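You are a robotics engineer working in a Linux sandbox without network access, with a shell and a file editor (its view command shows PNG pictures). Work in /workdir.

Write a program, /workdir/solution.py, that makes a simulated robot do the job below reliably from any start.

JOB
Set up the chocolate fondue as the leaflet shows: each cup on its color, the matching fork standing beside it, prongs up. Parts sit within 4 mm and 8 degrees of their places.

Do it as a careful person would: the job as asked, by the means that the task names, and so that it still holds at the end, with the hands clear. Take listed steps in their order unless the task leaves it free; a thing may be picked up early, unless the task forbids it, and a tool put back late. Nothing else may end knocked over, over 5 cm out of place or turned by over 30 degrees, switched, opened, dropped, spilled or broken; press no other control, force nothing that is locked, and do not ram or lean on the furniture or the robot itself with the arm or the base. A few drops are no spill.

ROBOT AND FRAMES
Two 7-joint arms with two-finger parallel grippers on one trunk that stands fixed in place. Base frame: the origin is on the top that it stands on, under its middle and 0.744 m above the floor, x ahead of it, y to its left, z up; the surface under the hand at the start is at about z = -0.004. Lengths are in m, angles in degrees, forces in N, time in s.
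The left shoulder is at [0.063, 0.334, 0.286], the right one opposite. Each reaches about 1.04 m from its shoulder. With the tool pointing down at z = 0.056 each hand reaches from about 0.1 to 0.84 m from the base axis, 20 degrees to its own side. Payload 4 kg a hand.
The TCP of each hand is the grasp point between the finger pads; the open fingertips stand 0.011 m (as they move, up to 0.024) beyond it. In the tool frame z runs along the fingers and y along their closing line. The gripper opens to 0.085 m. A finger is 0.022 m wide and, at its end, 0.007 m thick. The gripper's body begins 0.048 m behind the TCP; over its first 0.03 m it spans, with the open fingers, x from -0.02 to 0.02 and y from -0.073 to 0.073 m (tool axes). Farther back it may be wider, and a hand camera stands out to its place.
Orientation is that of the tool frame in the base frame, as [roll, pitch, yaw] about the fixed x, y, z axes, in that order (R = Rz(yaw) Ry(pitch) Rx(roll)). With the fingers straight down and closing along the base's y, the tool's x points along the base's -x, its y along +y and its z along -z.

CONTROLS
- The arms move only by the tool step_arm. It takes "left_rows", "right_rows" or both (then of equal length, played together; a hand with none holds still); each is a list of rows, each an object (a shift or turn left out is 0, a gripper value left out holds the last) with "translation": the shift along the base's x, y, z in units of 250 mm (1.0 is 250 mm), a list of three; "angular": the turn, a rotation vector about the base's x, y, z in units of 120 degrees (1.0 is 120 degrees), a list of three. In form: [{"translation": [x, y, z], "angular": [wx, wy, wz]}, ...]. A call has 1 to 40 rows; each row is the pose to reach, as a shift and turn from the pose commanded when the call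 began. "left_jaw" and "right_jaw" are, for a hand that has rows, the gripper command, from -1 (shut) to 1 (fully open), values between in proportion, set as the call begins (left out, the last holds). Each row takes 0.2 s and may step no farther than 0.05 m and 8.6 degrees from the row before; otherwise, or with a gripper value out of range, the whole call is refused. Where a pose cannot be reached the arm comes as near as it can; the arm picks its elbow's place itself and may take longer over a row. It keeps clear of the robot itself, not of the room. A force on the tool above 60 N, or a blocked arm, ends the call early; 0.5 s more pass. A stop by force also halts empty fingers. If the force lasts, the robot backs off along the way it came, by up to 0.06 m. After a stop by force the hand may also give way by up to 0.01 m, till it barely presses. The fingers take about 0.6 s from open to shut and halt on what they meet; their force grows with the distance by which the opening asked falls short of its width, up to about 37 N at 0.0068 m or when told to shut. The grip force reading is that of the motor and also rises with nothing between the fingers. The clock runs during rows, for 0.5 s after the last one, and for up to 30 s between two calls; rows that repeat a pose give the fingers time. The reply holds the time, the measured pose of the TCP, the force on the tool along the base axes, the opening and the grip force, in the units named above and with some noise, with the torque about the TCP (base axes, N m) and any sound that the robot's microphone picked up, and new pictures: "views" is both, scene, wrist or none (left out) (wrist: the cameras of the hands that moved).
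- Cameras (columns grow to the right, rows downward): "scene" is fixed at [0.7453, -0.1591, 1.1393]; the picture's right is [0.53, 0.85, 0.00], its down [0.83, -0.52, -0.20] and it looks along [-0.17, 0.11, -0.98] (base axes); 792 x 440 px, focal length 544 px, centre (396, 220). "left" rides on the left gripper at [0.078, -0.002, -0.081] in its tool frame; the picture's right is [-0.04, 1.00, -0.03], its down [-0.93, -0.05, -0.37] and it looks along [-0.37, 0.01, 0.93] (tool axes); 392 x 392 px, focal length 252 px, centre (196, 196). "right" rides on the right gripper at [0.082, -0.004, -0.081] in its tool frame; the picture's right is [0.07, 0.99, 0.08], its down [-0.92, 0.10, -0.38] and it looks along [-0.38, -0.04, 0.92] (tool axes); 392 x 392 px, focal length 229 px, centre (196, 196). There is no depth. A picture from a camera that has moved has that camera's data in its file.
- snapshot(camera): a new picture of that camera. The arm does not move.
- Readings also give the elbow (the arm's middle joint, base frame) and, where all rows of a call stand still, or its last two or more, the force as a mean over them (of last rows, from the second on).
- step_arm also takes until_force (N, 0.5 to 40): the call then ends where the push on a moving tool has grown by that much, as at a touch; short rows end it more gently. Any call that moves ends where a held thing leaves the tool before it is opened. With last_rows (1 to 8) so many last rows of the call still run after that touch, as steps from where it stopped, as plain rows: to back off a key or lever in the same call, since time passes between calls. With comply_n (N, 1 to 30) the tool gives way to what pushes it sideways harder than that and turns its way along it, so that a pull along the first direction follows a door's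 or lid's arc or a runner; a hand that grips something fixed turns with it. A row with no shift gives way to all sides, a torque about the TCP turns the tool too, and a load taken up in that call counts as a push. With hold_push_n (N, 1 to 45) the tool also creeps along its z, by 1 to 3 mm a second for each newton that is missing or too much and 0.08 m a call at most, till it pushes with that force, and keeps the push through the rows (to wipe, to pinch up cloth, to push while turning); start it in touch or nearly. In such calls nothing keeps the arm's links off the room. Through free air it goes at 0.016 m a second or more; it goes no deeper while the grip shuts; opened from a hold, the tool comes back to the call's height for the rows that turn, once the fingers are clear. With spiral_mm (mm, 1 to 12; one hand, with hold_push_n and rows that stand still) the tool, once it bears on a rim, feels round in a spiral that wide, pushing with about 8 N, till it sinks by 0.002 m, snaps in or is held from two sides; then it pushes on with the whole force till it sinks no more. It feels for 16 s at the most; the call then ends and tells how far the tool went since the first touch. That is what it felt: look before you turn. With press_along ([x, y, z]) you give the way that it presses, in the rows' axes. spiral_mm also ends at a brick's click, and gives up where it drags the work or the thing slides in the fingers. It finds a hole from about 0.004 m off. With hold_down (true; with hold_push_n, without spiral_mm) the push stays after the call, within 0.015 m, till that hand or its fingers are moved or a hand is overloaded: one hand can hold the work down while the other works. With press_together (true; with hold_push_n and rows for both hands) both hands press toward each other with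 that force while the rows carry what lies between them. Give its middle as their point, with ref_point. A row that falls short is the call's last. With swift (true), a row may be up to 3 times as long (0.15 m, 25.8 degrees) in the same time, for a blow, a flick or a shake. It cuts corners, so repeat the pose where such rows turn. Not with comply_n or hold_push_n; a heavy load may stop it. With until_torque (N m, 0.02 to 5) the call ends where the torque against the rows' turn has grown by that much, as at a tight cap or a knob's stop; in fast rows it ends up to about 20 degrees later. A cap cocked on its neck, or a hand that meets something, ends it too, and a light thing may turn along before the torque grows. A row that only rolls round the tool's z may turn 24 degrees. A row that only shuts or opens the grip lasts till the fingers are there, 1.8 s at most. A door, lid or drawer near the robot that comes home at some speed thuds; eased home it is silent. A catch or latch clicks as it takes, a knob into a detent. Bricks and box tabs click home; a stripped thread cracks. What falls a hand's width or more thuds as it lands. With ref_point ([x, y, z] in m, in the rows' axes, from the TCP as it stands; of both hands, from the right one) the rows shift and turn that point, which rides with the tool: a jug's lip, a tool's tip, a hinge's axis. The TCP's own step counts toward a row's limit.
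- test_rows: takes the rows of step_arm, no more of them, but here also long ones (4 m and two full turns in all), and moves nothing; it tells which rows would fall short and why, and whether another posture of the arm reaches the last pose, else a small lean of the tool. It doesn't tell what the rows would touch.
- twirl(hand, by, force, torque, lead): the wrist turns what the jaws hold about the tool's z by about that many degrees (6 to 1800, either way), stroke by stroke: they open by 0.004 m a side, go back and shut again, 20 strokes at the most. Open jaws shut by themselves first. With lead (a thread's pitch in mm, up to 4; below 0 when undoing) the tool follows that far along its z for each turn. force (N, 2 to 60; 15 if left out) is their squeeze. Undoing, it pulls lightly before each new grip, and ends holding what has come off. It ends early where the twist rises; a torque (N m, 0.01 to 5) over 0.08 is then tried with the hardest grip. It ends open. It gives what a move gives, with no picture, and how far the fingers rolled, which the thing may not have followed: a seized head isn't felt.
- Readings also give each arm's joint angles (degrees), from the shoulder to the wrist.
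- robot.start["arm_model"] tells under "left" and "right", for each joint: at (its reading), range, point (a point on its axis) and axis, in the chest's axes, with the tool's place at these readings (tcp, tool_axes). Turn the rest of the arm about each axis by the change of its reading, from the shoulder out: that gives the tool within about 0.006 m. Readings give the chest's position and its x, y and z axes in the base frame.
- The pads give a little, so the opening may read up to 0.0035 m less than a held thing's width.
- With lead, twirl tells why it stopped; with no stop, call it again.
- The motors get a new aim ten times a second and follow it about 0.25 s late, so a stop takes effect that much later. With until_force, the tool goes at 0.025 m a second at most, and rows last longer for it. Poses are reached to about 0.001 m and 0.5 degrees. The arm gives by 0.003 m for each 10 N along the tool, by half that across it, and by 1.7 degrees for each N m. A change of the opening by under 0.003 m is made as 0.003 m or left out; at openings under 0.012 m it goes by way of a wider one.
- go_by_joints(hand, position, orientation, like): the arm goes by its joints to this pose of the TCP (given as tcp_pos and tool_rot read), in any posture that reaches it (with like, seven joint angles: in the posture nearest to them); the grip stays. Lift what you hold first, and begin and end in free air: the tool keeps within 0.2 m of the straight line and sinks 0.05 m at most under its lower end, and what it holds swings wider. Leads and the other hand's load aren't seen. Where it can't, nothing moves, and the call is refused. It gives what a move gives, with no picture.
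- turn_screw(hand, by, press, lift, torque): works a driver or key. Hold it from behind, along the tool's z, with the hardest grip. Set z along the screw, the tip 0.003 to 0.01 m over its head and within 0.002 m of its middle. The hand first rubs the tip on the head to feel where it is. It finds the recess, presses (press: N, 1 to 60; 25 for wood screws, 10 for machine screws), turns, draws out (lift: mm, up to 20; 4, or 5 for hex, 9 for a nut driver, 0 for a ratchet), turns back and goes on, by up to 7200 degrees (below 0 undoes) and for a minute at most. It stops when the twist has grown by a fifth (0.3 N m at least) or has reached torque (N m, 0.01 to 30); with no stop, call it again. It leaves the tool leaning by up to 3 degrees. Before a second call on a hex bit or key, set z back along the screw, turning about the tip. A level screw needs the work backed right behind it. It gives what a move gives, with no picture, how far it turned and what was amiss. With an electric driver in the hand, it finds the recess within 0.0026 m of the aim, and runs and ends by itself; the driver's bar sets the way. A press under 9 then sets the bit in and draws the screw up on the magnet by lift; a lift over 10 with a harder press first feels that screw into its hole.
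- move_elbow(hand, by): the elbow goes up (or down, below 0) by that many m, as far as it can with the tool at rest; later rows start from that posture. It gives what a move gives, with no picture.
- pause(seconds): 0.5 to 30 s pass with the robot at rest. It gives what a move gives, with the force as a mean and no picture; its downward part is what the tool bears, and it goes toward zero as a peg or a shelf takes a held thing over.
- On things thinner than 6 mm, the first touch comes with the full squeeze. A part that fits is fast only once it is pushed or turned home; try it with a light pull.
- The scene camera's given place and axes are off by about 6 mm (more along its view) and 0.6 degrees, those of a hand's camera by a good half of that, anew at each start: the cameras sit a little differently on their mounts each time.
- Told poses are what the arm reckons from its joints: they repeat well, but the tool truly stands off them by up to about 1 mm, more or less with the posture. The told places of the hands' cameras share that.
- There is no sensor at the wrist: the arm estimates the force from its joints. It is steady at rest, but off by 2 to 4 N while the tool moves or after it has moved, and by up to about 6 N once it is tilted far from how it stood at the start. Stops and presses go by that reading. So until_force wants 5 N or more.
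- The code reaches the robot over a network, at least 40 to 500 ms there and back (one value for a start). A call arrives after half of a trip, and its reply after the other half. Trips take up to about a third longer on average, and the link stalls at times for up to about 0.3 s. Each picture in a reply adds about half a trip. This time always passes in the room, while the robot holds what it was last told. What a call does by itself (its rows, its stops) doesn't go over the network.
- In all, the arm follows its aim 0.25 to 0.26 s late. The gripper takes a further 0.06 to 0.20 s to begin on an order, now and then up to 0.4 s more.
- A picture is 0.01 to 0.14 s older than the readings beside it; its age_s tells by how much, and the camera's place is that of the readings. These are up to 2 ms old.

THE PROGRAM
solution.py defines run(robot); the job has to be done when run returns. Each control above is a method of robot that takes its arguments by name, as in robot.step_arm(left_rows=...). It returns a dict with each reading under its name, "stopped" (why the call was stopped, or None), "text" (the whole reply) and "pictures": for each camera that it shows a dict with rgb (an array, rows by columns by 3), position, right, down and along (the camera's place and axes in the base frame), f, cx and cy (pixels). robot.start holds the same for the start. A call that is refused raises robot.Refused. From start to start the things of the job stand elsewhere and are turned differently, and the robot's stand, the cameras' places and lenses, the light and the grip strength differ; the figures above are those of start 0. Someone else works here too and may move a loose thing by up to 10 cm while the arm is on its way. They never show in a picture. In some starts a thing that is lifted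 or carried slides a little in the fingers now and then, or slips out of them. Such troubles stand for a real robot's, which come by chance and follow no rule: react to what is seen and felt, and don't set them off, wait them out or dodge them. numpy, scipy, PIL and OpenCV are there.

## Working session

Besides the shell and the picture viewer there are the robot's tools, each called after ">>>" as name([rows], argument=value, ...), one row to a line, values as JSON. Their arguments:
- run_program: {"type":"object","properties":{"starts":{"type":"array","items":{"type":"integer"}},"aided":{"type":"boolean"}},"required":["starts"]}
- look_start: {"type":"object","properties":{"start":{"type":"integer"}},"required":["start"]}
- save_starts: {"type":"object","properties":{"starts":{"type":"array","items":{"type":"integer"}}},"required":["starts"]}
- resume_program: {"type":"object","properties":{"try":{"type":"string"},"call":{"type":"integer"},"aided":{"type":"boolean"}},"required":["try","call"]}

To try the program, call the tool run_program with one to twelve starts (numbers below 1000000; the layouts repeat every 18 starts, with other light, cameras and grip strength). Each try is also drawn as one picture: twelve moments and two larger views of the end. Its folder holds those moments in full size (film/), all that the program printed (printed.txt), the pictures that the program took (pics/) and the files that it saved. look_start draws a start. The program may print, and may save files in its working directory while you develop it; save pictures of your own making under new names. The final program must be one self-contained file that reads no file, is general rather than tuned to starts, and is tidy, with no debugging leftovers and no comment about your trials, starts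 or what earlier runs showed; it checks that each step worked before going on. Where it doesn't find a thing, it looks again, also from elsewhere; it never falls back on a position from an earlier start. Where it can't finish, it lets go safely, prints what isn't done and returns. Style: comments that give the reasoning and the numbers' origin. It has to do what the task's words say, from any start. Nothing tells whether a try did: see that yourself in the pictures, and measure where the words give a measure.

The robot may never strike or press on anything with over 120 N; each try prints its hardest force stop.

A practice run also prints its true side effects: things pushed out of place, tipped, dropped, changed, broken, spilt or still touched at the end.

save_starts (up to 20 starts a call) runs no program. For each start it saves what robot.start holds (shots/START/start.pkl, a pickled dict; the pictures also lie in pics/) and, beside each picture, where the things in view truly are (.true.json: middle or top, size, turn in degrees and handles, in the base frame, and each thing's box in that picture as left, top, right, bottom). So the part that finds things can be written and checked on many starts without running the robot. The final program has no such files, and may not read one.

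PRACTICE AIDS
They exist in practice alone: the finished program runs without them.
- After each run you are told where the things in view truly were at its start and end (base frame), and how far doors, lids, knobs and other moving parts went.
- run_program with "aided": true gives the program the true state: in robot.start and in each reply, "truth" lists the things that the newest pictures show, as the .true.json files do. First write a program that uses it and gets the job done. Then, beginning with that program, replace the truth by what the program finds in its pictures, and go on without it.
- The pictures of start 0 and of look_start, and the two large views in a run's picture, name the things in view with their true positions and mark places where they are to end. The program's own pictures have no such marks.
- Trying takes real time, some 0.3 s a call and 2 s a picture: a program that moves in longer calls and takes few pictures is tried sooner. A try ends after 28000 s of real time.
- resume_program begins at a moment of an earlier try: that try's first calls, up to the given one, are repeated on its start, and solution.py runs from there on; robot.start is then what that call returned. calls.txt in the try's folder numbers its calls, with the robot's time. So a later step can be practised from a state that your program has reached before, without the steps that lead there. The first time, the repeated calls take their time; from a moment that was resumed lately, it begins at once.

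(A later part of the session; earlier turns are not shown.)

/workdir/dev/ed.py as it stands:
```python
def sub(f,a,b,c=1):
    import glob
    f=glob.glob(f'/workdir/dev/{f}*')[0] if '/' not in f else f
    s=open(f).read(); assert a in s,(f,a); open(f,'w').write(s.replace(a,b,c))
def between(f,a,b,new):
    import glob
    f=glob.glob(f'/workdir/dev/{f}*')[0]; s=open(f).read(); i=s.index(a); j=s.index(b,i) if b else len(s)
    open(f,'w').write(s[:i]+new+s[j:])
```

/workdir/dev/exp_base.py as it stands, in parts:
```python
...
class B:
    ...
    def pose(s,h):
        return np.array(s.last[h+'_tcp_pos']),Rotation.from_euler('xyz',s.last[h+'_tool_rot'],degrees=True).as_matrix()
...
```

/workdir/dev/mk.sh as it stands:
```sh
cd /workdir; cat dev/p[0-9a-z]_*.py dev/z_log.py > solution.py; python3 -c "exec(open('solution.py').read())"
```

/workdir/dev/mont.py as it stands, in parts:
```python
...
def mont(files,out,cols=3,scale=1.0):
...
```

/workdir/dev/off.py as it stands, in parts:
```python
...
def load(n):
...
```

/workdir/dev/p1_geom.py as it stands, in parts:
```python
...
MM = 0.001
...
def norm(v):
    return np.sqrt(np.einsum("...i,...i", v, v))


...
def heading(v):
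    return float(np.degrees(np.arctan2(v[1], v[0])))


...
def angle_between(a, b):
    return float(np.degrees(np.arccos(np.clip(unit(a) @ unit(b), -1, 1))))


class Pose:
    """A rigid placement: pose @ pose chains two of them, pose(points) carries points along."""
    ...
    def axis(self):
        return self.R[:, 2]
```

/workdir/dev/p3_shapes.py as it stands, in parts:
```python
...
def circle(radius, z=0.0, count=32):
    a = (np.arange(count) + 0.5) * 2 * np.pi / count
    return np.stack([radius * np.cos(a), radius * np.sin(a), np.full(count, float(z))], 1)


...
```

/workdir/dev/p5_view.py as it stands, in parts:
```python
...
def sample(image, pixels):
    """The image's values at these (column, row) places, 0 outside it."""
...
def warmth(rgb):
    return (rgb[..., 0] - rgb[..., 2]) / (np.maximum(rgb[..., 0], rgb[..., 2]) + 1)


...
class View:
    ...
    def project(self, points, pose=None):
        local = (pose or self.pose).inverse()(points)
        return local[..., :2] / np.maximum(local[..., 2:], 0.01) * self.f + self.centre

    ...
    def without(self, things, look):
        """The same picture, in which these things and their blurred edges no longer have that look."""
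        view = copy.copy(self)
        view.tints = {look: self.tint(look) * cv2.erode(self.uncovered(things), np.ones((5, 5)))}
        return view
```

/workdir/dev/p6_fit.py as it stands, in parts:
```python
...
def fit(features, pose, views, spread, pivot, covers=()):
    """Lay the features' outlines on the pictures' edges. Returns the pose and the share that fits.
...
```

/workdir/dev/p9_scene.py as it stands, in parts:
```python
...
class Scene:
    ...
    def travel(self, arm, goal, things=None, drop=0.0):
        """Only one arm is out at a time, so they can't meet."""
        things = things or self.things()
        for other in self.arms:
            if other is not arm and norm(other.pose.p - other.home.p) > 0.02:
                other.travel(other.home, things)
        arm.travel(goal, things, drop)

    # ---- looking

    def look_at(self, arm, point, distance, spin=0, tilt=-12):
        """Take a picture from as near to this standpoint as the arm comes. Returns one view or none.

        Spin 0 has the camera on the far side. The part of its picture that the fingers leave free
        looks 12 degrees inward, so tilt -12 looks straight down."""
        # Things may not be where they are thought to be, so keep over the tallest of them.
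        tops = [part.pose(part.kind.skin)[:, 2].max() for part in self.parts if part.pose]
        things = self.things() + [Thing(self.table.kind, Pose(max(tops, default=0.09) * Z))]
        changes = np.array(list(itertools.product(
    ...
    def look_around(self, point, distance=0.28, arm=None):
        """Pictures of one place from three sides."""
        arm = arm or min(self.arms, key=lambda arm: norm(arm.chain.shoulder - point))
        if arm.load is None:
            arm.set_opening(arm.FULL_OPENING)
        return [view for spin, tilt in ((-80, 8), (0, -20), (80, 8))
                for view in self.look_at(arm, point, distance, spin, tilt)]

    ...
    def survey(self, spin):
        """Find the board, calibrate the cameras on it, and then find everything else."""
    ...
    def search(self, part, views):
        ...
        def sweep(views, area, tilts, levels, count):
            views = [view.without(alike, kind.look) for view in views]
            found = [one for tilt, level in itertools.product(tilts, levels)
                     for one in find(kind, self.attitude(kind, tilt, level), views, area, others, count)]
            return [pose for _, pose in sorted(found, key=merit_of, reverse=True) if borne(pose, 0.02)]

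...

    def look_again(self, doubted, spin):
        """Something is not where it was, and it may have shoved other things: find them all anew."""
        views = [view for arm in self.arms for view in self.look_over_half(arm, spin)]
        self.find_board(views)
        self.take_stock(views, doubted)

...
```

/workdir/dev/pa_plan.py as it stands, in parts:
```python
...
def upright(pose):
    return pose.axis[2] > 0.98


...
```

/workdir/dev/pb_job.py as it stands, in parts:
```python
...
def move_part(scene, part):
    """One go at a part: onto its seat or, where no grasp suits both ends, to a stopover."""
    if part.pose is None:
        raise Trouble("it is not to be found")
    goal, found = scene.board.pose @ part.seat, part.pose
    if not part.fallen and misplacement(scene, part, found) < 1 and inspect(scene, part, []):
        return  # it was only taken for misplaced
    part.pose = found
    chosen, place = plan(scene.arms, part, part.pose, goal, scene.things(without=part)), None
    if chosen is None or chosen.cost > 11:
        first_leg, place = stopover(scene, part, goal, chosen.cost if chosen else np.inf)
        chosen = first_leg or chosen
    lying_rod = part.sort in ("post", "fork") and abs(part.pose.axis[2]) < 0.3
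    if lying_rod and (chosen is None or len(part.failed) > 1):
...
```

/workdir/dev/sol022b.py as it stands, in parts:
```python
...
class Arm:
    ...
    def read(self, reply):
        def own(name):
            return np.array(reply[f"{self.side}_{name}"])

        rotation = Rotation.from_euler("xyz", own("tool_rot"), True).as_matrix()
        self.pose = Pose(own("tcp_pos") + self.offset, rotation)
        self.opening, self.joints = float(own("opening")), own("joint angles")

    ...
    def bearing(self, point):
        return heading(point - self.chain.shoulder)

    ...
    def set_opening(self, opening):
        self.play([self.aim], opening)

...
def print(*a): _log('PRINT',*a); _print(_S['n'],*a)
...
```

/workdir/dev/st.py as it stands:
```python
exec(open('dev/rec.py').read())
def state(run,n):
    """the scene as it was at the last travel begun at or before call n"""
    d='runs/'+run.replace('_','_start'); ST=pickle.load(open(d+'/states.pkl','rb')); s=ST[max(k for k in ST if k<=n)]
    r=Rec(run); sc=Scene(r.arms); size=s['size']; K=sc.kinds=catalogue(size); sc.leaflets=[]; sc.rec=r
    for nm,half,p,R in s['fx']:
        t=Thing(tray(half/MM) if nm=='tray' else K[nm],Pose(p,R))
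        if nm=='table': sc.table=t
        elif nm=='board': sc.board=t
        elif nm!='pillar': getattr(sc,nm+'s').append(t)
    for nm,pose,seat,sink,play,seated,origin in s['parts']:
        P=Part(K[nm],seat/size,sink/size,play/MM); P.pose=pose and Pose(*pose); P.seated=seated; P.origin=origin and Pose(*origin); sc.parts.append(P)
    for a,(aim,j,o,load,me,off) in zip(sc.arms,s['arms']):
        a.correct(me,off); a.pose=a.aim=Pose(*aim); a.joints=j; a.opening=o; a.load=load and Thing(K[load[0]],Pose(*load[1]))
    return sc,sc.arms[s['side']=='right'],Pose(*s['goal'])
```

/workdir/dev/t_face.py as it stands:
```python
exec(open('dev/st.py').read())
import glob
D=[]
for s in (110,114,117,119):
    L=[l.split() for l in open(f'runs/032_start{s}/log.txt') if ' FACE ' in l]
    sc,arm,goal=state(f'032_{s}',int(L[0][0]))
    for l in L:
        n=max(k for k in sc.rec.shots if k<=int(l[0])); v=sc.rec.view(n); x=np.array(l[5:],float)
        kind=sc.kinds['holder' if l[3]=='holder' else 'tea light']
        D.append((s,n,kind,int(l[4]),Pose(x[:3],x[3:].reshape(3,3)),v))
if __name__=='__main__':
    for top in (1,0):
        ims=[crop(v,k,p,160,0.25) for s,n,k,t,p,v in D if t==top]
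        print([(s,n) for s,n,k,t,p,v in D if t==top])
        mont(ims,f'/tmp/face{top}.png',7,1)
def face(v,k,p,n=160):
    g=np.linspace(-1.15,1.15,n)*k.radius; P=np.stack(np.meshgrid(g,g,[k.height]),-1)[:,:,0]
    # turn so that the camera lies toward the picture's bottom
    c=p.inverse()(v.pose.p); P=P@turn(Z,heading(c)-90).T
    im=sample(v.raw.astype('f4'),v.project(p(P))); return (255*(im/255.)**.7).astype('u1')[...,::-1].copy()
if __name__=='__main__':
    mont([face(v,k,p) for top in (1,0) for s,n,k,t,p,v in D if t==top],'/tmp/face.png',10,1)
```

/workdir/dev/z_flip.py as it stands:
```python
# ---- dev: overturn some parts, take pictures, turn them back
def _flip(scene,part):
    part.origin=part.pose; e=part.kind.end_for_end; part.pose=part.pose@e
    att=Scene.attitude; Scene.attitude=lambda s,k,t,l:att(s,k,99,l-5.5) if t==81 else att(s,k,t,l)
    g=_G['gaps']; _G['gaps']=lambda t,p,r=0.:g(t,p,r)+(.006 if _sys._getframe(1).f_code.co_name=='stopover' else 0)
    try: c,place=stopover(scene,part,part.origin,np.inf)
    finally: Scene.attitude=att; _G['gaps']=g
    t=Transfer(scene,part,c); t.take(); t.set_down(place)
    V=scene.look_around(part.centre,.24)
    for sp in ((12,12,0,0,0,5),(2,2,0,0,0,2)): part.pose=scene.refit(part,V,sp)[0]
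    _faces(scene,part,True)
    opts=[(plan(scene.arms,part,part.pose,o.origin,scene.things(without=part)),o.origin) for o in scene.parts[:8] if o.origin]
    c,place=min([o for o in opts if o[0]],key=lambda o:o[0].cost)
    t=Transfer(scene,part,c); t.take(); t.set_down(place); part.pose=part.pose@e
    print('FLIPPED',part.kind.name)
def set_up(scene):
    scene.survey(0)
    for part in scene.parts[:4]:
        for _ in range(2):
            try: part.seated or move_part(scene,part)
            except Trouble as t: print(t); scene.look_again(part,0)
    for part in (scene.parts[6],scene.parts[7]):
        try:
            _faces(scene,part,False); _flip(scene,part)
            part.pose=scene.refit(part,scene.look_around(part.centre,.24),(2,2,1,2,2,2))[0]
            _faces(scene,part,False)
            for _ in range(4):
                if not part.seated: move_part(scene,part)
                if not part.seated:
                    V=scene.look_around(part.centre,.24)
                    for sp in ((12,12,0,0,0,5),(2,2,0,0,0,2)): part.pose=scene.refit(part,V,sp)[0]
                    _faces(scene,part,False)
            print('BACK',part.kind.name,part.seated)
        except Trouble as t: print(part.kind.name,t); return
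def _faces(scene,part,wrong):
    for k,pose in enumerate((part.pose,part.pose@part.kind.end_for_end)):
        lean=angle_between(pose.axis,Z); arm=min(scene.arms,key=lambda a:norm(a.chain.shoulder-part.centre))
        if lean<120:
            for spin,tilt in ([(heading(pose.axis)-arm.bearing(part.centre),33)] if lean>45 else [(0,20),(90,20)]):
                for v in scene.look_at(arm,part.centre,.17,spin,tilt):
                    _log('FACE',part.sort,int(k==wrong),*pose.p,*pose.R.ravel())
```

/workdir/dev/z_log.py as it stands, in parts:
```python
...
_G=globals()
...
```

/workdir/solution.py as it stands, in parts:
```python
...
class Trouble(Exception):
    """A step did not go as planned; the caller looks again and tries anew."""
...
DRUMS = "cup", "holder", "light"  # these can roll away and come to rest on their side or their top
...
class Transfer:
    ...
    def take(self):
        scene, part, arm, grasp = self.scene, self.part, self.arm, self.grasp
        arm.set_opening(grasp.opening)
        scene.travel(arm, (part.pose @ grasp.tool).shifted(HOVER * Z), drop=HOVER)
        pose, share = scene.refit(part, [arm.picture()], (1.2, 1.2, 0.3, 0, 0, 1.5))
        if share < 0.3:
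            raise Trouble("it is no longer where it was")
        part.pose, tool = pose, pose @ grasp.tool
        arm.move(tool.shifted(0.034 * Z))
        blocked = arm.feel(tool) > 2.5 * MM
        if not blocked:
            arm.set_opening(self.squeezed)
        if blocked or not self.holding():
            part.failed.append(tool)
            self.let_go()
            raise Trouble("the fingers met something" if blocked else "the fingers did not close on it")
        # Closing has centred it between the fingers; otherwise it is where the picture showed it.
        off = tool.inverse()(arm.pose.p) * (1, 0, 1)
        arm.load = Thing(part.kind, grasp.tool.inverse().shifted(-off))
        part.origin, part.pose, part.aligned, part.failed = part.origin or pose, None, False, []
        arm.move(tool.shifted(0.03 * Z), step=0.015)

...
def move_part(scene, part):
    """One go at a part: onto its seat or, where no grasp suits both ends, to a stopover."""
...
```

View /tmp/face.png

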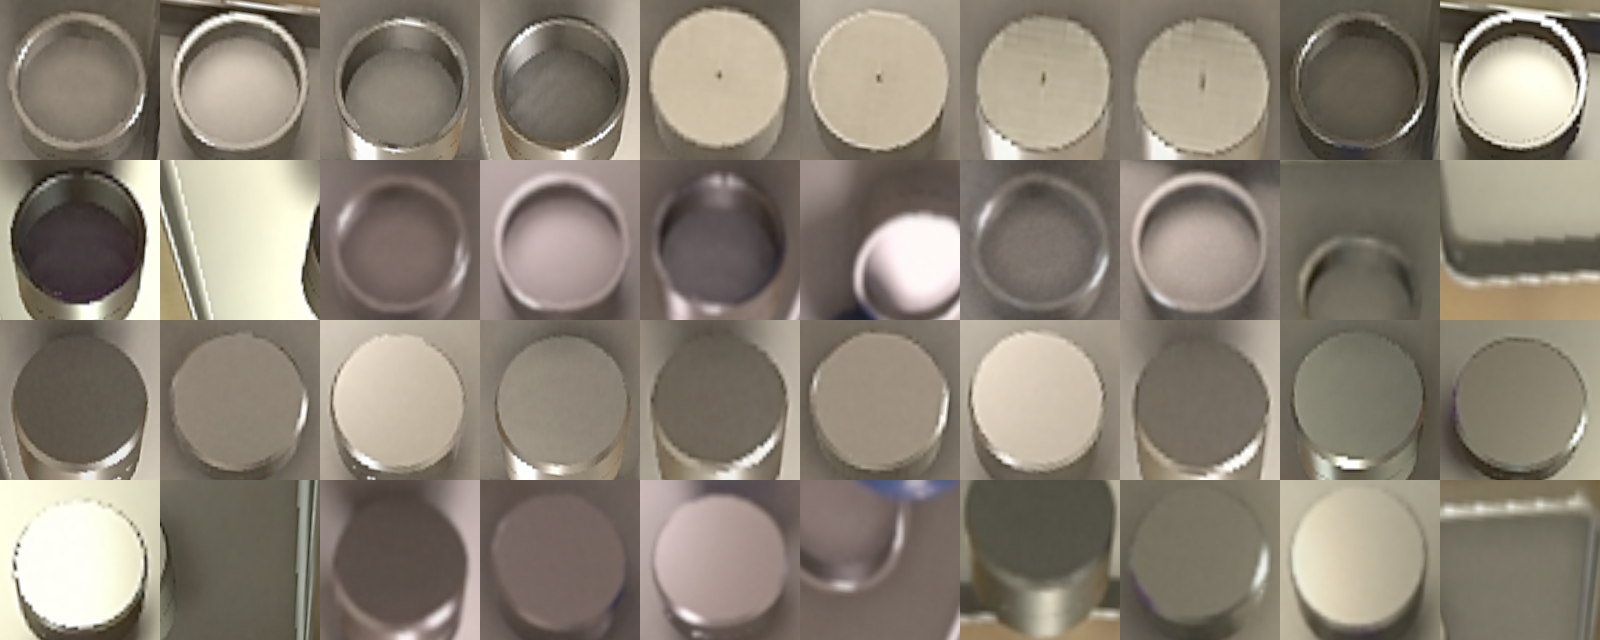

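```bash
cd /workdir && cat > dev/t_face2.py <<'E'
__name__='x'; exec(open('dev/t_face.py').read())
def marks(v,k,p,f=.75):
    P=np.vstack([circle(r,k.height,int(1+r/MM*6)) for r in np.arange(0,f*k.radius,MM)])
    g=np.log(norm(sample(v.rgb,v.project(p(P))))+20); x,y=P[:,0]/.02,P[:,1]/.02
    A=np.stack([x**i*y**j for i in range(3) for j in range(3-i)],1)
    r=np.abs(g-A@np.linalg.lstsq(A,g,rcond=None)[0]); return r.max(),r.std()
for s,n,k,t,p,v in sorted(D,key=lambda d:-d[3]):
    p2,sh=fit(k.features,p,[v],(1,1,1,2,2,2),Pose(p(k.middle)))
    print(s,n,k.sort,t,'share %.2f'%sh,'ang %.0f'%angle_between(v.pose.p-p.p,p.axis),np.round([marks(v,k,p2,f) for f in (.7,.8)],3).ravel())
E
OMP_NUM_THREADS=1 python3 dev/t_face2.py; grep -n "def circle" -A5 dev/p3*
```

```text
110 191 holder 1 share 0.81 ang 31 [0.157 0.021 0.28  0.037]
110 194 holder 1 share 0.78 ang 30 [0.266 0.041 0.53  0.064]
110 237 holder 1 share 0.65 ang 43 [0.415 0.078 0.453 0.091]
110 309 holder 1 share 0.72 ang 43 [0.521 0.093 0.527 0.102]
110 341 light 1 share 0.86 ang 31 [0.234 0.02  0.24  0.019]
110 344 light 1 share 0.70 ang 31 [0.295 0.023 0.302 0.021]
110 386 light 1 share 0.86 ang 44 [0.243 0.021 0.246 0.019]
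110 454 light 1 share 0.84 ang 44 [0.267 0.023 0.27  0.021]
114 150 holder 1 share 0.70 ang 32 [0.25  0.029 0.412 0.058]
114 153 holder 1 share 0.72 ang 32 [0.707 0.113 1.102 0.149]
114 194 holder 1 share 0.67 ang 43 [0.416 0.083 0.408 0.087]
114 267 holder 1 share 0.24 ang 43 [0.141 0.013 0.629 0.065]
117 194 holder 1 share 0.71 ang 31 [0.157 0.02  0.475 0.051]
117 197 holder 1 share 0.66 ang 31 [0.219 0.041 0.408 0.065]
117 237 holder 1 share 0.59 ang 43 [0.407 0.073 0.511 0.081]
117 312 holder 1 share 0.20 ang 44 [0.865 0.156 0.817 0.158]
119 147 holder 1 share 0.72 ang 31 [0.149 0.02  0.456 0.052]
119 150 holder 1 share 0.73 ang 31 [0.179 0.04  0.368 0.064]
119 190 holder 1 share 0.26 ang 44 [0.606 0.086 0.819 0.104]
119 261 holder 1 share 0.18 ang 44 [0.786 0.125 0.669 0.121]
110 231 holder 0 share 0.59 ang 43 [0.037 0.006 0.049 0.008]
110 270 holder 0 share 0.55 ang 24 [0.018 0.003 0.024 0.004]
110 273 holder 0 share 0.59 ang 31 [0.012 0.002 0.012 0.002]
110 315 holder 0 share 0.52 ang 44 [0.038 0.006 0.077 0.009]
110 380 light 0 share 0.72 ang 44 [0.035 0.006 0.035 0.006]
110 418 light 0 share 0.76 ang 25 [0.014 0.003 0.014 0.003]
110 421 light 0 share 0.72 ang 32 [0.009 0.002 0.01  0.002]
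110 460 light 0 share 0.70 ang 44 [0.028 0.005 0.036 0.005]
114 188 holder 0 share 0.57 ang 43 [0.054 0.007 0.049 0.008]
114 228 holder 0 share 0.58 ang 22 [0.009 0.002 0.015 0.002]
114 231 holder 0 share 0.49 ang 30 [0.024 0.004 0.028 0.005]
114 273 holder 0 share 0.19 ang 43 [0.073 0.011 0.082 0.014]
117 231 holder 0 share 0.60 ang 44 [0.029 0.005 0.083 0.007]
117 271 holder 0 share 0.50 ang 30 [0.012 0.002 0.017 0.003]
117 274 holder 0 share 0.54 ang 26 [0.012 0.002 0.017 0.002]
117 318 holder 0 share 0.11 ang 43 [0.71  0.116 0.708 0.117]
119 184 holder 0 share 0.25 ang 44 [0.463 0.089 0.585 0.11 ]
119 223 holder 0 share 0.42 ang 29 [0.018 0.003 0.053 0.004]
119 226 holder 0 share 0.57 ang 35 [0.011 0.002 0.016 0.002]
119 267 holder 0 share 0.28 ang 44 [0.037 0.006 0.453 0.042]
3:def circle(radius, z=0.0, count=32):
4-    a = (np.arange(count) + 0.5) * 2 * np.pi / count
5-    return np.stack([radius * np.cos(a), radius * np.sin(a), np.full(count, float(z))], 1)
6-
7-
8-class Solid:
```

```bash
cd /workdir && cat > /tmp/e.py <<'E'
exec(open('dev/ed.py').read())
sub('p9','''        arm = arm or min(self.arms, key=lambda arm: norm(arm.chain.shoulder - point))
''','''        arm = arm or self.nearest_arm(point)
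''')
sub('p9','''    # ---- looking

''','''    def nearest_arm(self, point):
        return min(self.arms, key=lambda arm: norm(arm.chain.shoulder - point))

    # ---- looking

''')
sub('p9','''            views = [view.without(alike, kind.look) for view in views]
''','''            views = [view.without(alike, kind.look) for view in views]
            tilts = [*tilts] + [180] * (part.sort == "cup")
''')
sub('p9','''    def look_again(self, doubted, spin):''','''    def find_top(self, part):
        """Holder and tea light have the same outline either way up, but only their underside is plain."""
        kind, arm = part.kind, self.nearest_arm(part.centre)
        face = np.vstack([circle(r * kind.radius, kind.height, 64) for r in np.linspace(0, 0.7, 15)])
        x, y, _ = face.T / kind.radius
        shading = np.stack([x ** 0, x, y, x * x, x * y, y * y], 1)
        arm.set_opening(arm.FULL_OPENING)
        for way in (part.pose, part.pose @ kind.end_for_end):
            spin, tilt = (0, 20) if way.axis[2] > 0.7 else (heading(way.axis) - arm.bearing(way.p), 33)
            for view in self.look_at(arm, part.centre, 0.17, spin, tilt) if way.axis[2] > -0.3 else []:
                pose, share = fit(kind.features, way, [view], (1, 1, 1, 2, 2, 2), Pose(part.centre))
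                if share > 0.4 and angle_between(view.pose.p - pose.p, pose.axis) < 60:
                    light = np.log(norm(sample(view.rgb, view.project(pose(face)))) + 20)
                    # Plain steel keeps within 5 % of a smooth shading; hollow and wick stand out by 15 %.
                    marks = np.abs(light - shading @ np.linalg.lstsq(shading, light, rcond=None)[0])
                    part.pose = way if marks.max() > 0.075 else way @ kind.end_for_end
                    return

    def look_again(self, doubted, spin):''')
sub('pb','''    goal, found = scene.board.pose @ part.seat, part.pose
''','''    if part.sort in ("holder", "light") and (part.origin or not upright(part.pose)):
        scene.find_top(part)
    goal, found = scene.board.pose @ part.seat, part.pose
''')
E
python3 /tmp/e.py; sh dev/mk.sh; cat > dev/t_face3.py <<'E'
exec(open('dev/st.py').read())
import sys
for d in sorted(glob.glob('runs/029_*')+glob.glob('runs/022_*')+glob.glob('runs/026_*')):
    run=d[5:].replace('start','')
    ST=pickle.load(open(d+'/states.pkl','rb')); out=[]
    for i in (6,7):
        ks=[k for k in ST if len(ST[k]['parts'])>7 and ST[k]['parts'][i][1] and not ST[k]['parts'][i][6]]
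        if not ks: continue
        sc,arm,goal=state(run,max(ks)); part=sc.parts[i]; kind=part.kind
        view=sc.rec.view(min(n for n in sc.rec.shots if n>=max(ks)))
        face = np.vstack([circle(r * kind.radius, kind.height, 64) for r in np.linspace(0, 0.7, 15)])
        x, y, _ = face.T / kind.radius
        shading = np.stack([x ** 0, x, y, x * x, x * y, y * y], 1)
        pose, share = fit(kind.features, part.pose, [view], (1, 1, 1, 2, 2, 2), Pose(part.centre))
        light = np.log(norm(sample(view.rgb, view.project(pose(face)))) + 20)
        marks = np.abs(light - shading @ np.linalg.lstsq(shading, light, rcond=None)[0])
        out.append('%s d%.2f a%.0f s%.2f m%.3f'%(kind.sort,norm(view.pose.p-part.centre),angle_between(view.pose.p - pose.p, pose.axis),share,marks.max()))
    print(run,*out)
E
OMP_NUM_THREADS=1 python3 dev/t_face3.py
```

```text
022_62 holder d0.18 a24 s0.64 m0.118 light d0.19 a24 s0.80 m0.084
022_67 holder d0.18 a25 s0.70 m0.224 light d0.18 a25 s0.82 m0.112
022_68 holder d0.18 a22 s0.73 m0.258 light d0.18 a25 s0.83 m0.113
022_69 holder d0.18 a24 s0.67 m0.103 light d0.19 a25 s0.81 m0.179
022_70 holder d0.18 a21 s0.64 m0.133 light d0.18 a22 s0.69 m0.061
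022_71 holder d0.18 a25 s0.63 m0.107 light d0.19 a24 s0.80 m0.157
022_73 holder d0.18 a25 s0.66 m0.186 light d0.18 a24 s0.75 m0.121
022_74 holder d0.18 a22 s0.77 m0.167 light d0.19 a25 s0.85 m0.225
022_75 holder d0.17 a23 s0.75 m0.233 light d0.18 a25 s0.85 m0.089
022_76 holder d0.18 a25 s0.78 m0.270 light d0.19 a26 s0.78 m0.133
026_103 holder d0.18 a25 s0.72 m0.226 light d0.18 a25 s0.83 m0.177
026_89 holder d0.18 a26 s0.60 m0.148 light d0.18 a25 s0.70 m0.289
026_90 holder d0.18 a26 s0.73 m0.252 light d0.19 a26 s0.76 m0.294
026_93 holder d0.19 a25 s0.70 m0.219 light d0.19 a26 s0.83 m0.105
026_95 holder d0.19 a23 s0.74 m0.138 light d0.19 a23 s0.82 m0.279
026_97 holder d0.18 a24 s0.74 m0.143 light d0.19 a24 s0.82 m0.161
026_98 holder d0.19 a25 s0.67 m0.123 light d0.19 a26 s0.84 m0.052
026_99 holder d0.19 a25 s0.64 m0.364 light d0.19 a26 s0.64 m0.362
029_108 holder d0.18 a24 s0.70 m0.542 light d0.18 a25 s0.76 m0.195
029_109 holder d0.18 a24 s0.63 m0.200 light d0.18 a24 s0.85 m0.050
029_110 holder d0.18 a22 s0.75 m0.204 light d0.18 a25 s0.84 m0.324
029_111 holder d0.18 a22 s0.65 m0.151 light d0.18 a24 s0.85 m0.136
029_112 holder d0.19 a22 s0.78 m0.168 light d0.19 a22 s0.68 m0.094
029_113 holder d0.18 a28 s0.60 m0.181 light d0.19 a28 s0.88 m0.212
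029_114 holder d0.19 a23 s0.65 m0.143 light d0.19 a25 s0.75 m0.262
029_115 holder d0.18 a23 s0.75 m0.218 light d0.18 a24 s0.85 m0.156
029_116 holder d0.18 a25 s0.66 m0.137 light d0.19 a26 s0.78 m0.041
029_117 holder d0.18 a22 s0.62 m0.174 light d0.19 a23 s0.68 m0.110
029_118 holder d0.18 a24 s0.73 m0.164 light d0.18 a23 s0.67 m0.123
029_119 holder d0.18 a22 s0.65 m0.183 light d0.18 a24 s0.78 m0.219
```

```bash
cd /workdir && cat > dev/t_face4.py <<'E'
__name__='x'; exec(open('dev/t_face.py').read())
E=[]
for s,n,k,t,p,v in D:
    p2,sh=fit(k.features,p,[v],(1,1,1,2,2,2),Pose(p(k.middle)))
    if sh>.4: E.append((k,t,p2,v))
for d in sorted(glob.glob('runs/029_*')+glob.glob('runs/022_*')+glob.glob('runs/026_*')):
    run=d[5:].replace('start','')
    ST=pickle.load(open(d+'/states.pkl','rb')); out=[]
    for i in (6,7):
        ks=[k for k in ST if len(ST[k]['parts'])>7 and ST[k]['parts'][i][1] and not ST[k]['parts'][i][6]]
        if not ks: continue
        sc,arm,goal=state(run,max(ks)); part=sc.parts[i]; kind=part.kind
        view=sc.rec.view(min(n for n in sc.rec.shots if n>=max(ks)))
        E.append((kind,1,fit(kind.features, part.pose, [view], (1, 1, 1, 2, 2, 2), Pose(part.centre))[0],view))
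def dimple(k,p,v,f,ring):
    face=np.vstack([circle(r*k.radius,k.height,64) for r in np.linspace(0,f,12)])
    at=lambda P: np.log(norm(sample(v.rgb,v.project(p(P))))+20)
    return np.max(at(face[:,None]+circle(ring*MM,0,12)).mean(1)-at(face[:,None]+circle(.6*MM,0,6)).mean(1))
for f,ring in ((.3,3),(.3,4),(.5,3),(.5,4),(.6,3),(.6,4),(.65,3),(.7,3)):
    print(f,ring)
    for sort in ('holder','light'):
        print('  ',sort,'top',np.round(sorted(dimple(k,p,v,f,ring) for k,t,p,v in E if t and k.sort==sort)[:6],3),'under',np.round(sorted(dimple(k,p,v,f,ring) for k,t,p,v in E if not t and k.sort==sort)[-5:],3))
E
OMP_NUM_THREADS=1 python3 dev/t_face4.py
```

```text
0.3 3
   holder top [-0.002  0.003  0.005  0.006  0.007  0.007] under [0.011 0.013 0.014 0.019 0.034]
   light top [0.022 0.033 0.06  0.073 0.082 0.088] under [0.008 0.01  0.016 0.017]
0.3 4
   holder top [-0.005  0.002  0.004  0.005  0.006  0.008] under [0.014 0.014 0.018 0.021 0.032]
   light top [0.027 0.036 0.065 0.079 0.092 0.093] under [0.009 0.011 0.013 0.02 ]
0.5 3
   holder top [-0.     0.005  0.006  0.007  0.008  0.008] under [0.014 0.015 0.017 0.019 0.034]
   light top [0.022 0.033 0.055 0.068 0.082 0.086] under [0.008 0.011 0.016 0.017]
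0.5 4
   holder top [-0.004  0.002  0.006  0.007  0.007  0.008] under [0.018 0.018 0.02  0.02  0.032]
   light top [0.028 0.036 0.061 0.074 0.089 0.093] under [0.009 0.012 0.015 0.02 ]
0.6 3
   holder top [0.006 0.007 0.008 0.011 0.016 0.018] under [0.016 0.017 0.017 0.019 0.034]
   light top [0.021 0.033 0.055 0.067 0.082 0.086] under [0.008 0.01  0.017 0.019]
0.6 4
   holder top [0.002 0.006 0.008 0.016 0.038 0.045] under [0.019 0.019 0.021 0.022 0.032]
   light top [0.027 0.036 0.061 0.074 0.089 0.093] under [0.009 0.013 0.02  0.021]
0.65 3
   holder top [0.019 0.03  0.045 0.061 0.062 0.062] under [0.016 0.016 0.017 0.019 0.031]
   light top [0.022 0.031 0.055 0.067 0.082 0.086] under [0.008 0.011 0.017 0.024]
0.7 3
   holder top [0.076 0.104 0.108 0.109 0.111 0.12 ] under [0.027 0.033 0.052 0.06  0.09 ]
   light top [0.022 0.032 0.055 0.067 0.082 0.086] under [0.01  0.023 0.025 0.096]
```

```bash
cd /workdir && sed -i '/^for f,ring/,$d' dev/t_face4.py && cat >> dev/t_face4.py <<'E'
L=[e for e in E if e[0].sort=='light']; L.sort(key=lambda e:dimple(e[0],e[2],e[3],.5,4))
mont([face(v,k,p,130) for k,t,p,v in L],'/tmp/face.png',10,1)
for k,t,p,v in L:
    c=np.median(sample(v.rgb,v.project(p(circle(.01,k.height)))),0); print(t,c.round(),'%.2f'%warmth(c),'%.3f'%dimple(k,p,v,.5,4))
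E
OMP_NUM_THREADS=1 python3 dev/t_face4.py | head -14
```

```text
0 [190. 179. 153.] 0.20 0.009
0 [127. 113.  96.] 0.24 0.012
0 [79. 75. 65.] 0.18 0.015
0 [74. 69. 60.] 0.19 0.020
1 [154. 138. 111.] 0.28 0.028
1 [162. 151. 125.] 0.22 0.036
1 [171. 154. 128.] 0.25 0.061
1 [149. 135. 108.] 0.27 0.074
1 [154. 140. 115.] 0.25 0.089
1 [149. 136. 107.] 0.28 0.093
1 [176. 169. 148.] 0.16 0.110
1 [147. 128. 101.] 0.31 0.113
1 [166. 155. 138.] 0.17 0.113
1 [192. 173. 151.] 0.21 0.122
```

View /tmp/face.png

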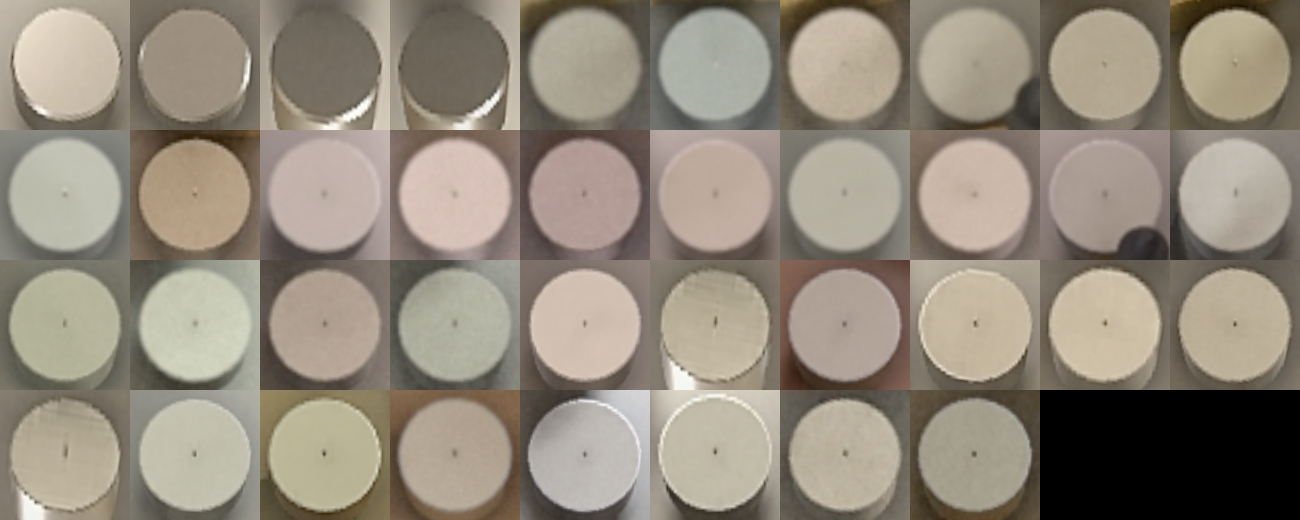

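```bash
cd /workdir && cat > /tmp/e.py <<'E'
exec(open('dev/ed.py').read())
between('p9','    def find_top(self, part):','    def look_again(self','''    def find_top(self, part):
        """Holder and tea light have the same outline either way up, but only their underside is plain."""
        kind, arm = part.kind, self.nearest_arm(part.centre)
        face = np.vstack([circle(r * kind.radius, kind.height, 64) for r in np.linspace(0, 0.7, 15)])
        x, y, _ = face.T / kind.radius
        shading = np.stack([x ** 0, x, y, x * x, x * y, y * y], 1)

        def marks(way):
            """Steel keeps within 3 % of a smooth shading; hollow and wick stand out by 5 % and more."""
            found, up = [], way.axis[2]
            for side in (-1, 1) * bool(up > -0.3):
                spin = (heading(way.axis) - arm.bearing(way.p)) * (up < 0.9) + side * (15 + 30 * up)
                for view in self.look_at(arm, part.centre, 0.17, spin, 33 - 13 * up):
                    pose, share = fit(kind.features, way, [view], (1, 1, 1, 2, 2, 2), Pose(part.centre))
                    if share > 0.4 and angle_between(view.pose.p - pose.p, pose.axis) < 60:
                        light = np.log(norm(sample(view.rgb, view.project(pose(face)))) + 20)
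                        found.append(np.abs(light - shading @ (np.linalg.pinv(shading) @ light)).max())
            return max(found, default=0.04)

        arm.set_opening(arm.FULL_OPENING)
        part.pose = max((part.pose, part.pose @ kind.end_for_end), key=marks)

''')
sub('pb','''        if share < 0.3:
            raise Trouble("it is no longer''','''        if share < 0.25:
            raise Trouble("it is no longer''')
E
python3 /tmp/e.py; sed -n '/def find_top/,/def refit/p' dev/p9_scene.py | tail -12; cat dev/z_log.py
python3 - <<'E'
s=open('/workdir/dev/z_flip.py').read()
s=s[:s.index('def set_up')].replace("    _faces(scene,part,True)\n","    if half: print('ON EDGE',part.kind.name); return\n").replace('def _flip(scene,part):','def _flip(scene,part,half):')
s+='''_set_up=set_up
def set_up(scene):
    scene.survey(0)
    for part in scene.parts[:4]:
        for _ in range(2):
            try: part.seated or move_part(scene,part)
            except Trouble as t: print(t); scene.look_again(part,0)
    k=int(scene.board.pose.p[0]*1e6)
    for j,part in enumerate(scene.parts[5:8]):
        try: _flip(scene,part,(k+j)%3==0)
        except Exception as t: print('HOOK',part.kind.name,repr(t))
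        part.fallen=True; part.pose=None
    scene.look_again(scene.parts[5],0)
    os_=open_steps
    _G['open_steps']=lambda s:[x for x in os_(s) if x[1].sort in DRUMS]
    _set_up(scene)
'''
open('/workdir/dev/z_flip2.py','w').write(s)
E
sh dev/mk.sh; cat dev/z_flip2.py >> solution.py
```

```text
            return max(found, default=0.04)

        arm.set_opening(arm.FULL_OPENING)
        part.pose = max((part.pose, part.pose @ kind.end_for_end), key=marks)

    def look_again(self, doubted, spin):
        """Something is not where it was, and it may have shoved other things: find them all anew."""
        views = [view for arm in self.arms for view in self.look_over_half(arm, spin)]
        self.find_board(views)
        self.take_stock(views, doubted)

    def refit(self, part, views, spread, sunk=0.0):


# ================= development logging only
import pickle as _pk, sys as _sys, traceback as _tb, time as _tm
_L=[]; _REC=[]; _S=dict(n=0,truth=[],known={},clock=0)
def _log(*a): _L.append(f"{_S['n']:4d} {_S['clock']:5.0f} "+' '.join(str(x) for x in a))
_print=print
def print(*a): _log('PRINT',*a); _print(_S['n'],*a)
class _R:
    def __init__(s,r): s._r=r; s.start=r.start; s.Refused=r.Refused; s.note('start',{},r.start)
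    def note(s,name,k,rep):
        d={a:b for a,b in rep.items() if a not in('pictures','text')}; d['pictures']={c:{a:b for a,b in p.items() if a!='rgb'} for c,p in rep.get('pictures',{}).items()}
        _REC.append((name,k,d)); _S['clock']=rep.get('clock',_S['clock'])
        if rep.get('heard'): _log('HEARD',rep['heard'])
        if rep.get('stopped') and 'until_force' not in k: _log('STOPPED',name,rep['stopped'])
        if rep.get('truth') and rep.get('pictures'):
            _S['truth']=rep['truth']
    def __getattr__(s,name):
        def f(**k):
            _S['n']+=1
            try: rep=getattr(s._r,name)(**k)
            except s.Refused as e: _REC.append((name,k,str(e))); _log('REFUSED',name,e); raise
            last=next(r[2] for r in _REC[::-1] if 'clock' in r[2] and 'left_tcp_pos' in r[2]); cpu=_tm.process_time()-_S.get('t',0); _S['t']=_tm.process_time()
            if name=='go_by_joints' and _REC[-1][0]!='snapshot':
                j=k['hand']+'_joint angles'; dq=np.abs(np.subtract(rep[j],last[j])).max(); dt=rep['clock']-last['clock']-cpu; off=np.abs(np.subtract(rep[j],k['like'])).max()
                if dt>2+dq/20 or off>15: _log('SLOW',f'dq{dq:.0f} dt{dt:.1f} off{off:.0f}')
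            s.note(name,k,rep); return rep
        return f
def _true(kind,pose):
    nm=kind.name.split(); tt=[x for x in _S['truth'] if nm[0] in x['name'].split() and nm[-1]==x['name'].split()[-1]]
    if not tt or pose is None: return ''
    c=pose((0,-25*kind.size*(kind.name=='pot'),-12*kind.size if kind.name=='board' else kind.height/2)); t=min(tt,key=lambda x:norm(c-x['centre']))
    return f"err{((c-t['centre'])*1000).round(1)} tilt {angle_between(pose.axis,Z):.0f}/{t['tilt']} yaw {heading(pose.R[:,0]):.0f}/{t['yaw']:.0f}"
_fit=fit
def fit(features,pose,views,spread,pivot,covers=()):
    p,s=_fit(features,pose,views,spread,pivot,covers)
    f=_sys._getframe(1); names=[]
    while f and len(names)<4: names.append(f.f_code.co_name); f=f.f_back
    if not {'find','calibrate','find_tray','search','set_on_floor'}&set(names):
        d=pivot.inverse()@p@pose.inverse()@pivot
        _log('  fit',[n for n in names if n[0]!='<' and n not in('refit','g')][0],f'{s:.2f} v{len(views)}',(d.p*1000).round(1),rotvec(d.R).round(1))
    return p,s
def _wrap(owner,name,after=None,before=None):
    old=owner[name] if isinstance(owner,dict) else getattr(owner,name)
    def g(*a,**k):
        if before: before(*a)
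        r=old(*a,**k)
        if after: after(r,*a)
        return r
    owner.__setitem__(name,g) if isinstance(owner,dict) else setattr(owner,name,g)
_G=globals()
_wrap(_G,'find',lambda r,kind,*a:_sys._getframe(2).f_code.co_name=='sweep' or _log('  find',kind.name,[round(x[0],2) for x in r[:6 if kind.name=='post' else 3]],r[0][1](kind.middle).round(3) if r else ''))
_wrap(_G,'find_tray',lambda r,*a:_log('  tray',round(r[0],2),r[1] and r[1].kind.solids[0].half,r[1] and r[1].pose.p.round(3)))
_wrap(_G,'calibrate',lambda r,*a:_log('calibrate',r[0].p.round(4),round(heading(r[0].R[:,0]),1),round(r[1]*1000,4),round(r[2],2)))
_wrap(Scene,'refit',lambda r,s,part,*a:_log('   ',part.kind.name,_true(part.kind,r[0])) if _S['truth'] and _sys._getframe(2).f_code.co_name!='search' else 0)
_wrap(Scene,'search',lambda r,s,p,v:_log('SEARCHED',p.kind.name,p.pose and p.centre.round(3),_true(p.kind,p.pose)),lambda s,p,v:_log('SEARCH',p.kind.name))
_wrap(_G,'roll_clear',before=lambda *a:_log('ROLL'))
_wrap(Scene,'find_board',before=lambda *a:_log('FIND_BOARD'))
_wrap(Transfer,'take',lambda r,s:_log('  took',s.arm.opening),lambda s:_log('TAKE',s.part.kind.name,s.arm.side,s.part.centre.round(3),'tilt',round(angle_between((s.part.pose@s.grasp.tool).axis,-Z))))
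_wrap(Transfer,'check_grip',lambda r,s,v:_log('    grip',s.arm.opening,_true(s.part.kind,s.arm.pose@s.arm.load.pose)))
_wrap(Transfer,'set_down',before=lambda s,p:_log('SET_DOWN',p.p.round(3)))
_wrap(Arm,'feel',lambda r,s,p:_log('  feel left',round(r*1000,1),((s.pose.p-p.p)[:2]*1000).round(1)))
_wrap(_G,'inspect',lambda r,sc,part,v:_log('  inspect',part.kind.name,part.seated,part.pose and round(misplacement(sc,part,part.pose),2)))
_wrap(_G,'align_prongs',lambda r,sc,f:_log('  aligned',r),lambda sc,f:_log('ALIGN',f.kind.name))
_wrap(Arm,'set_opening',lambda r,s,o:_log('  shut',s.opening,_REC[-1][2][s.side+'_grip_force']) if s.opening>o+.0005 or o==0 else 0)
_ST={}
def _state(sc,arm,goal,*a):
    P=lambda p:p and (p.p.copy(),p.R.copy())
    _ST[_S['n']]=dict(size=sc.kinds['board'].size,fx=[(f.kind.name,f.kind.solids[0].half[:2],*P(f.pose)) for f in sc.things() if not isinstance(f,Part)],
        parts=[(p.kind.name,P(p.pose),p.seat.p,p.sink,p.play,p.seated,P(p.origin)) for p in sc.parts],side=arm.side,goal=P(goal),
        arms=[(P(a.aim),a.joints,a.opening,a.load and (a.load.kind.name,P(a.load.pose)),a.mount_error,a.offset) for a in sc.arms])
_wrap(Scene,'travel',before=_state)
_run=run
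def run(robot):
    np.set_printoptions(suppress=True); t=_tm.process_time()
    try: _run(_R(robot))
    except Exception: _log(_tb.format_exc()); _print(_tb.format_exc()[-900:])
    finally:
        _print('calls',_S['n'],'clock',_S['clock'],'cpu',round(_tm.process_time()-t))
        if not _S.get('replay'): open('log.txt','w').write('\n'.join(_L)+'\n'); _pk.dump(_REC,open('rec.pkl','wb')); _pk.dump(_ST,open('states.pkl','wb'))
```

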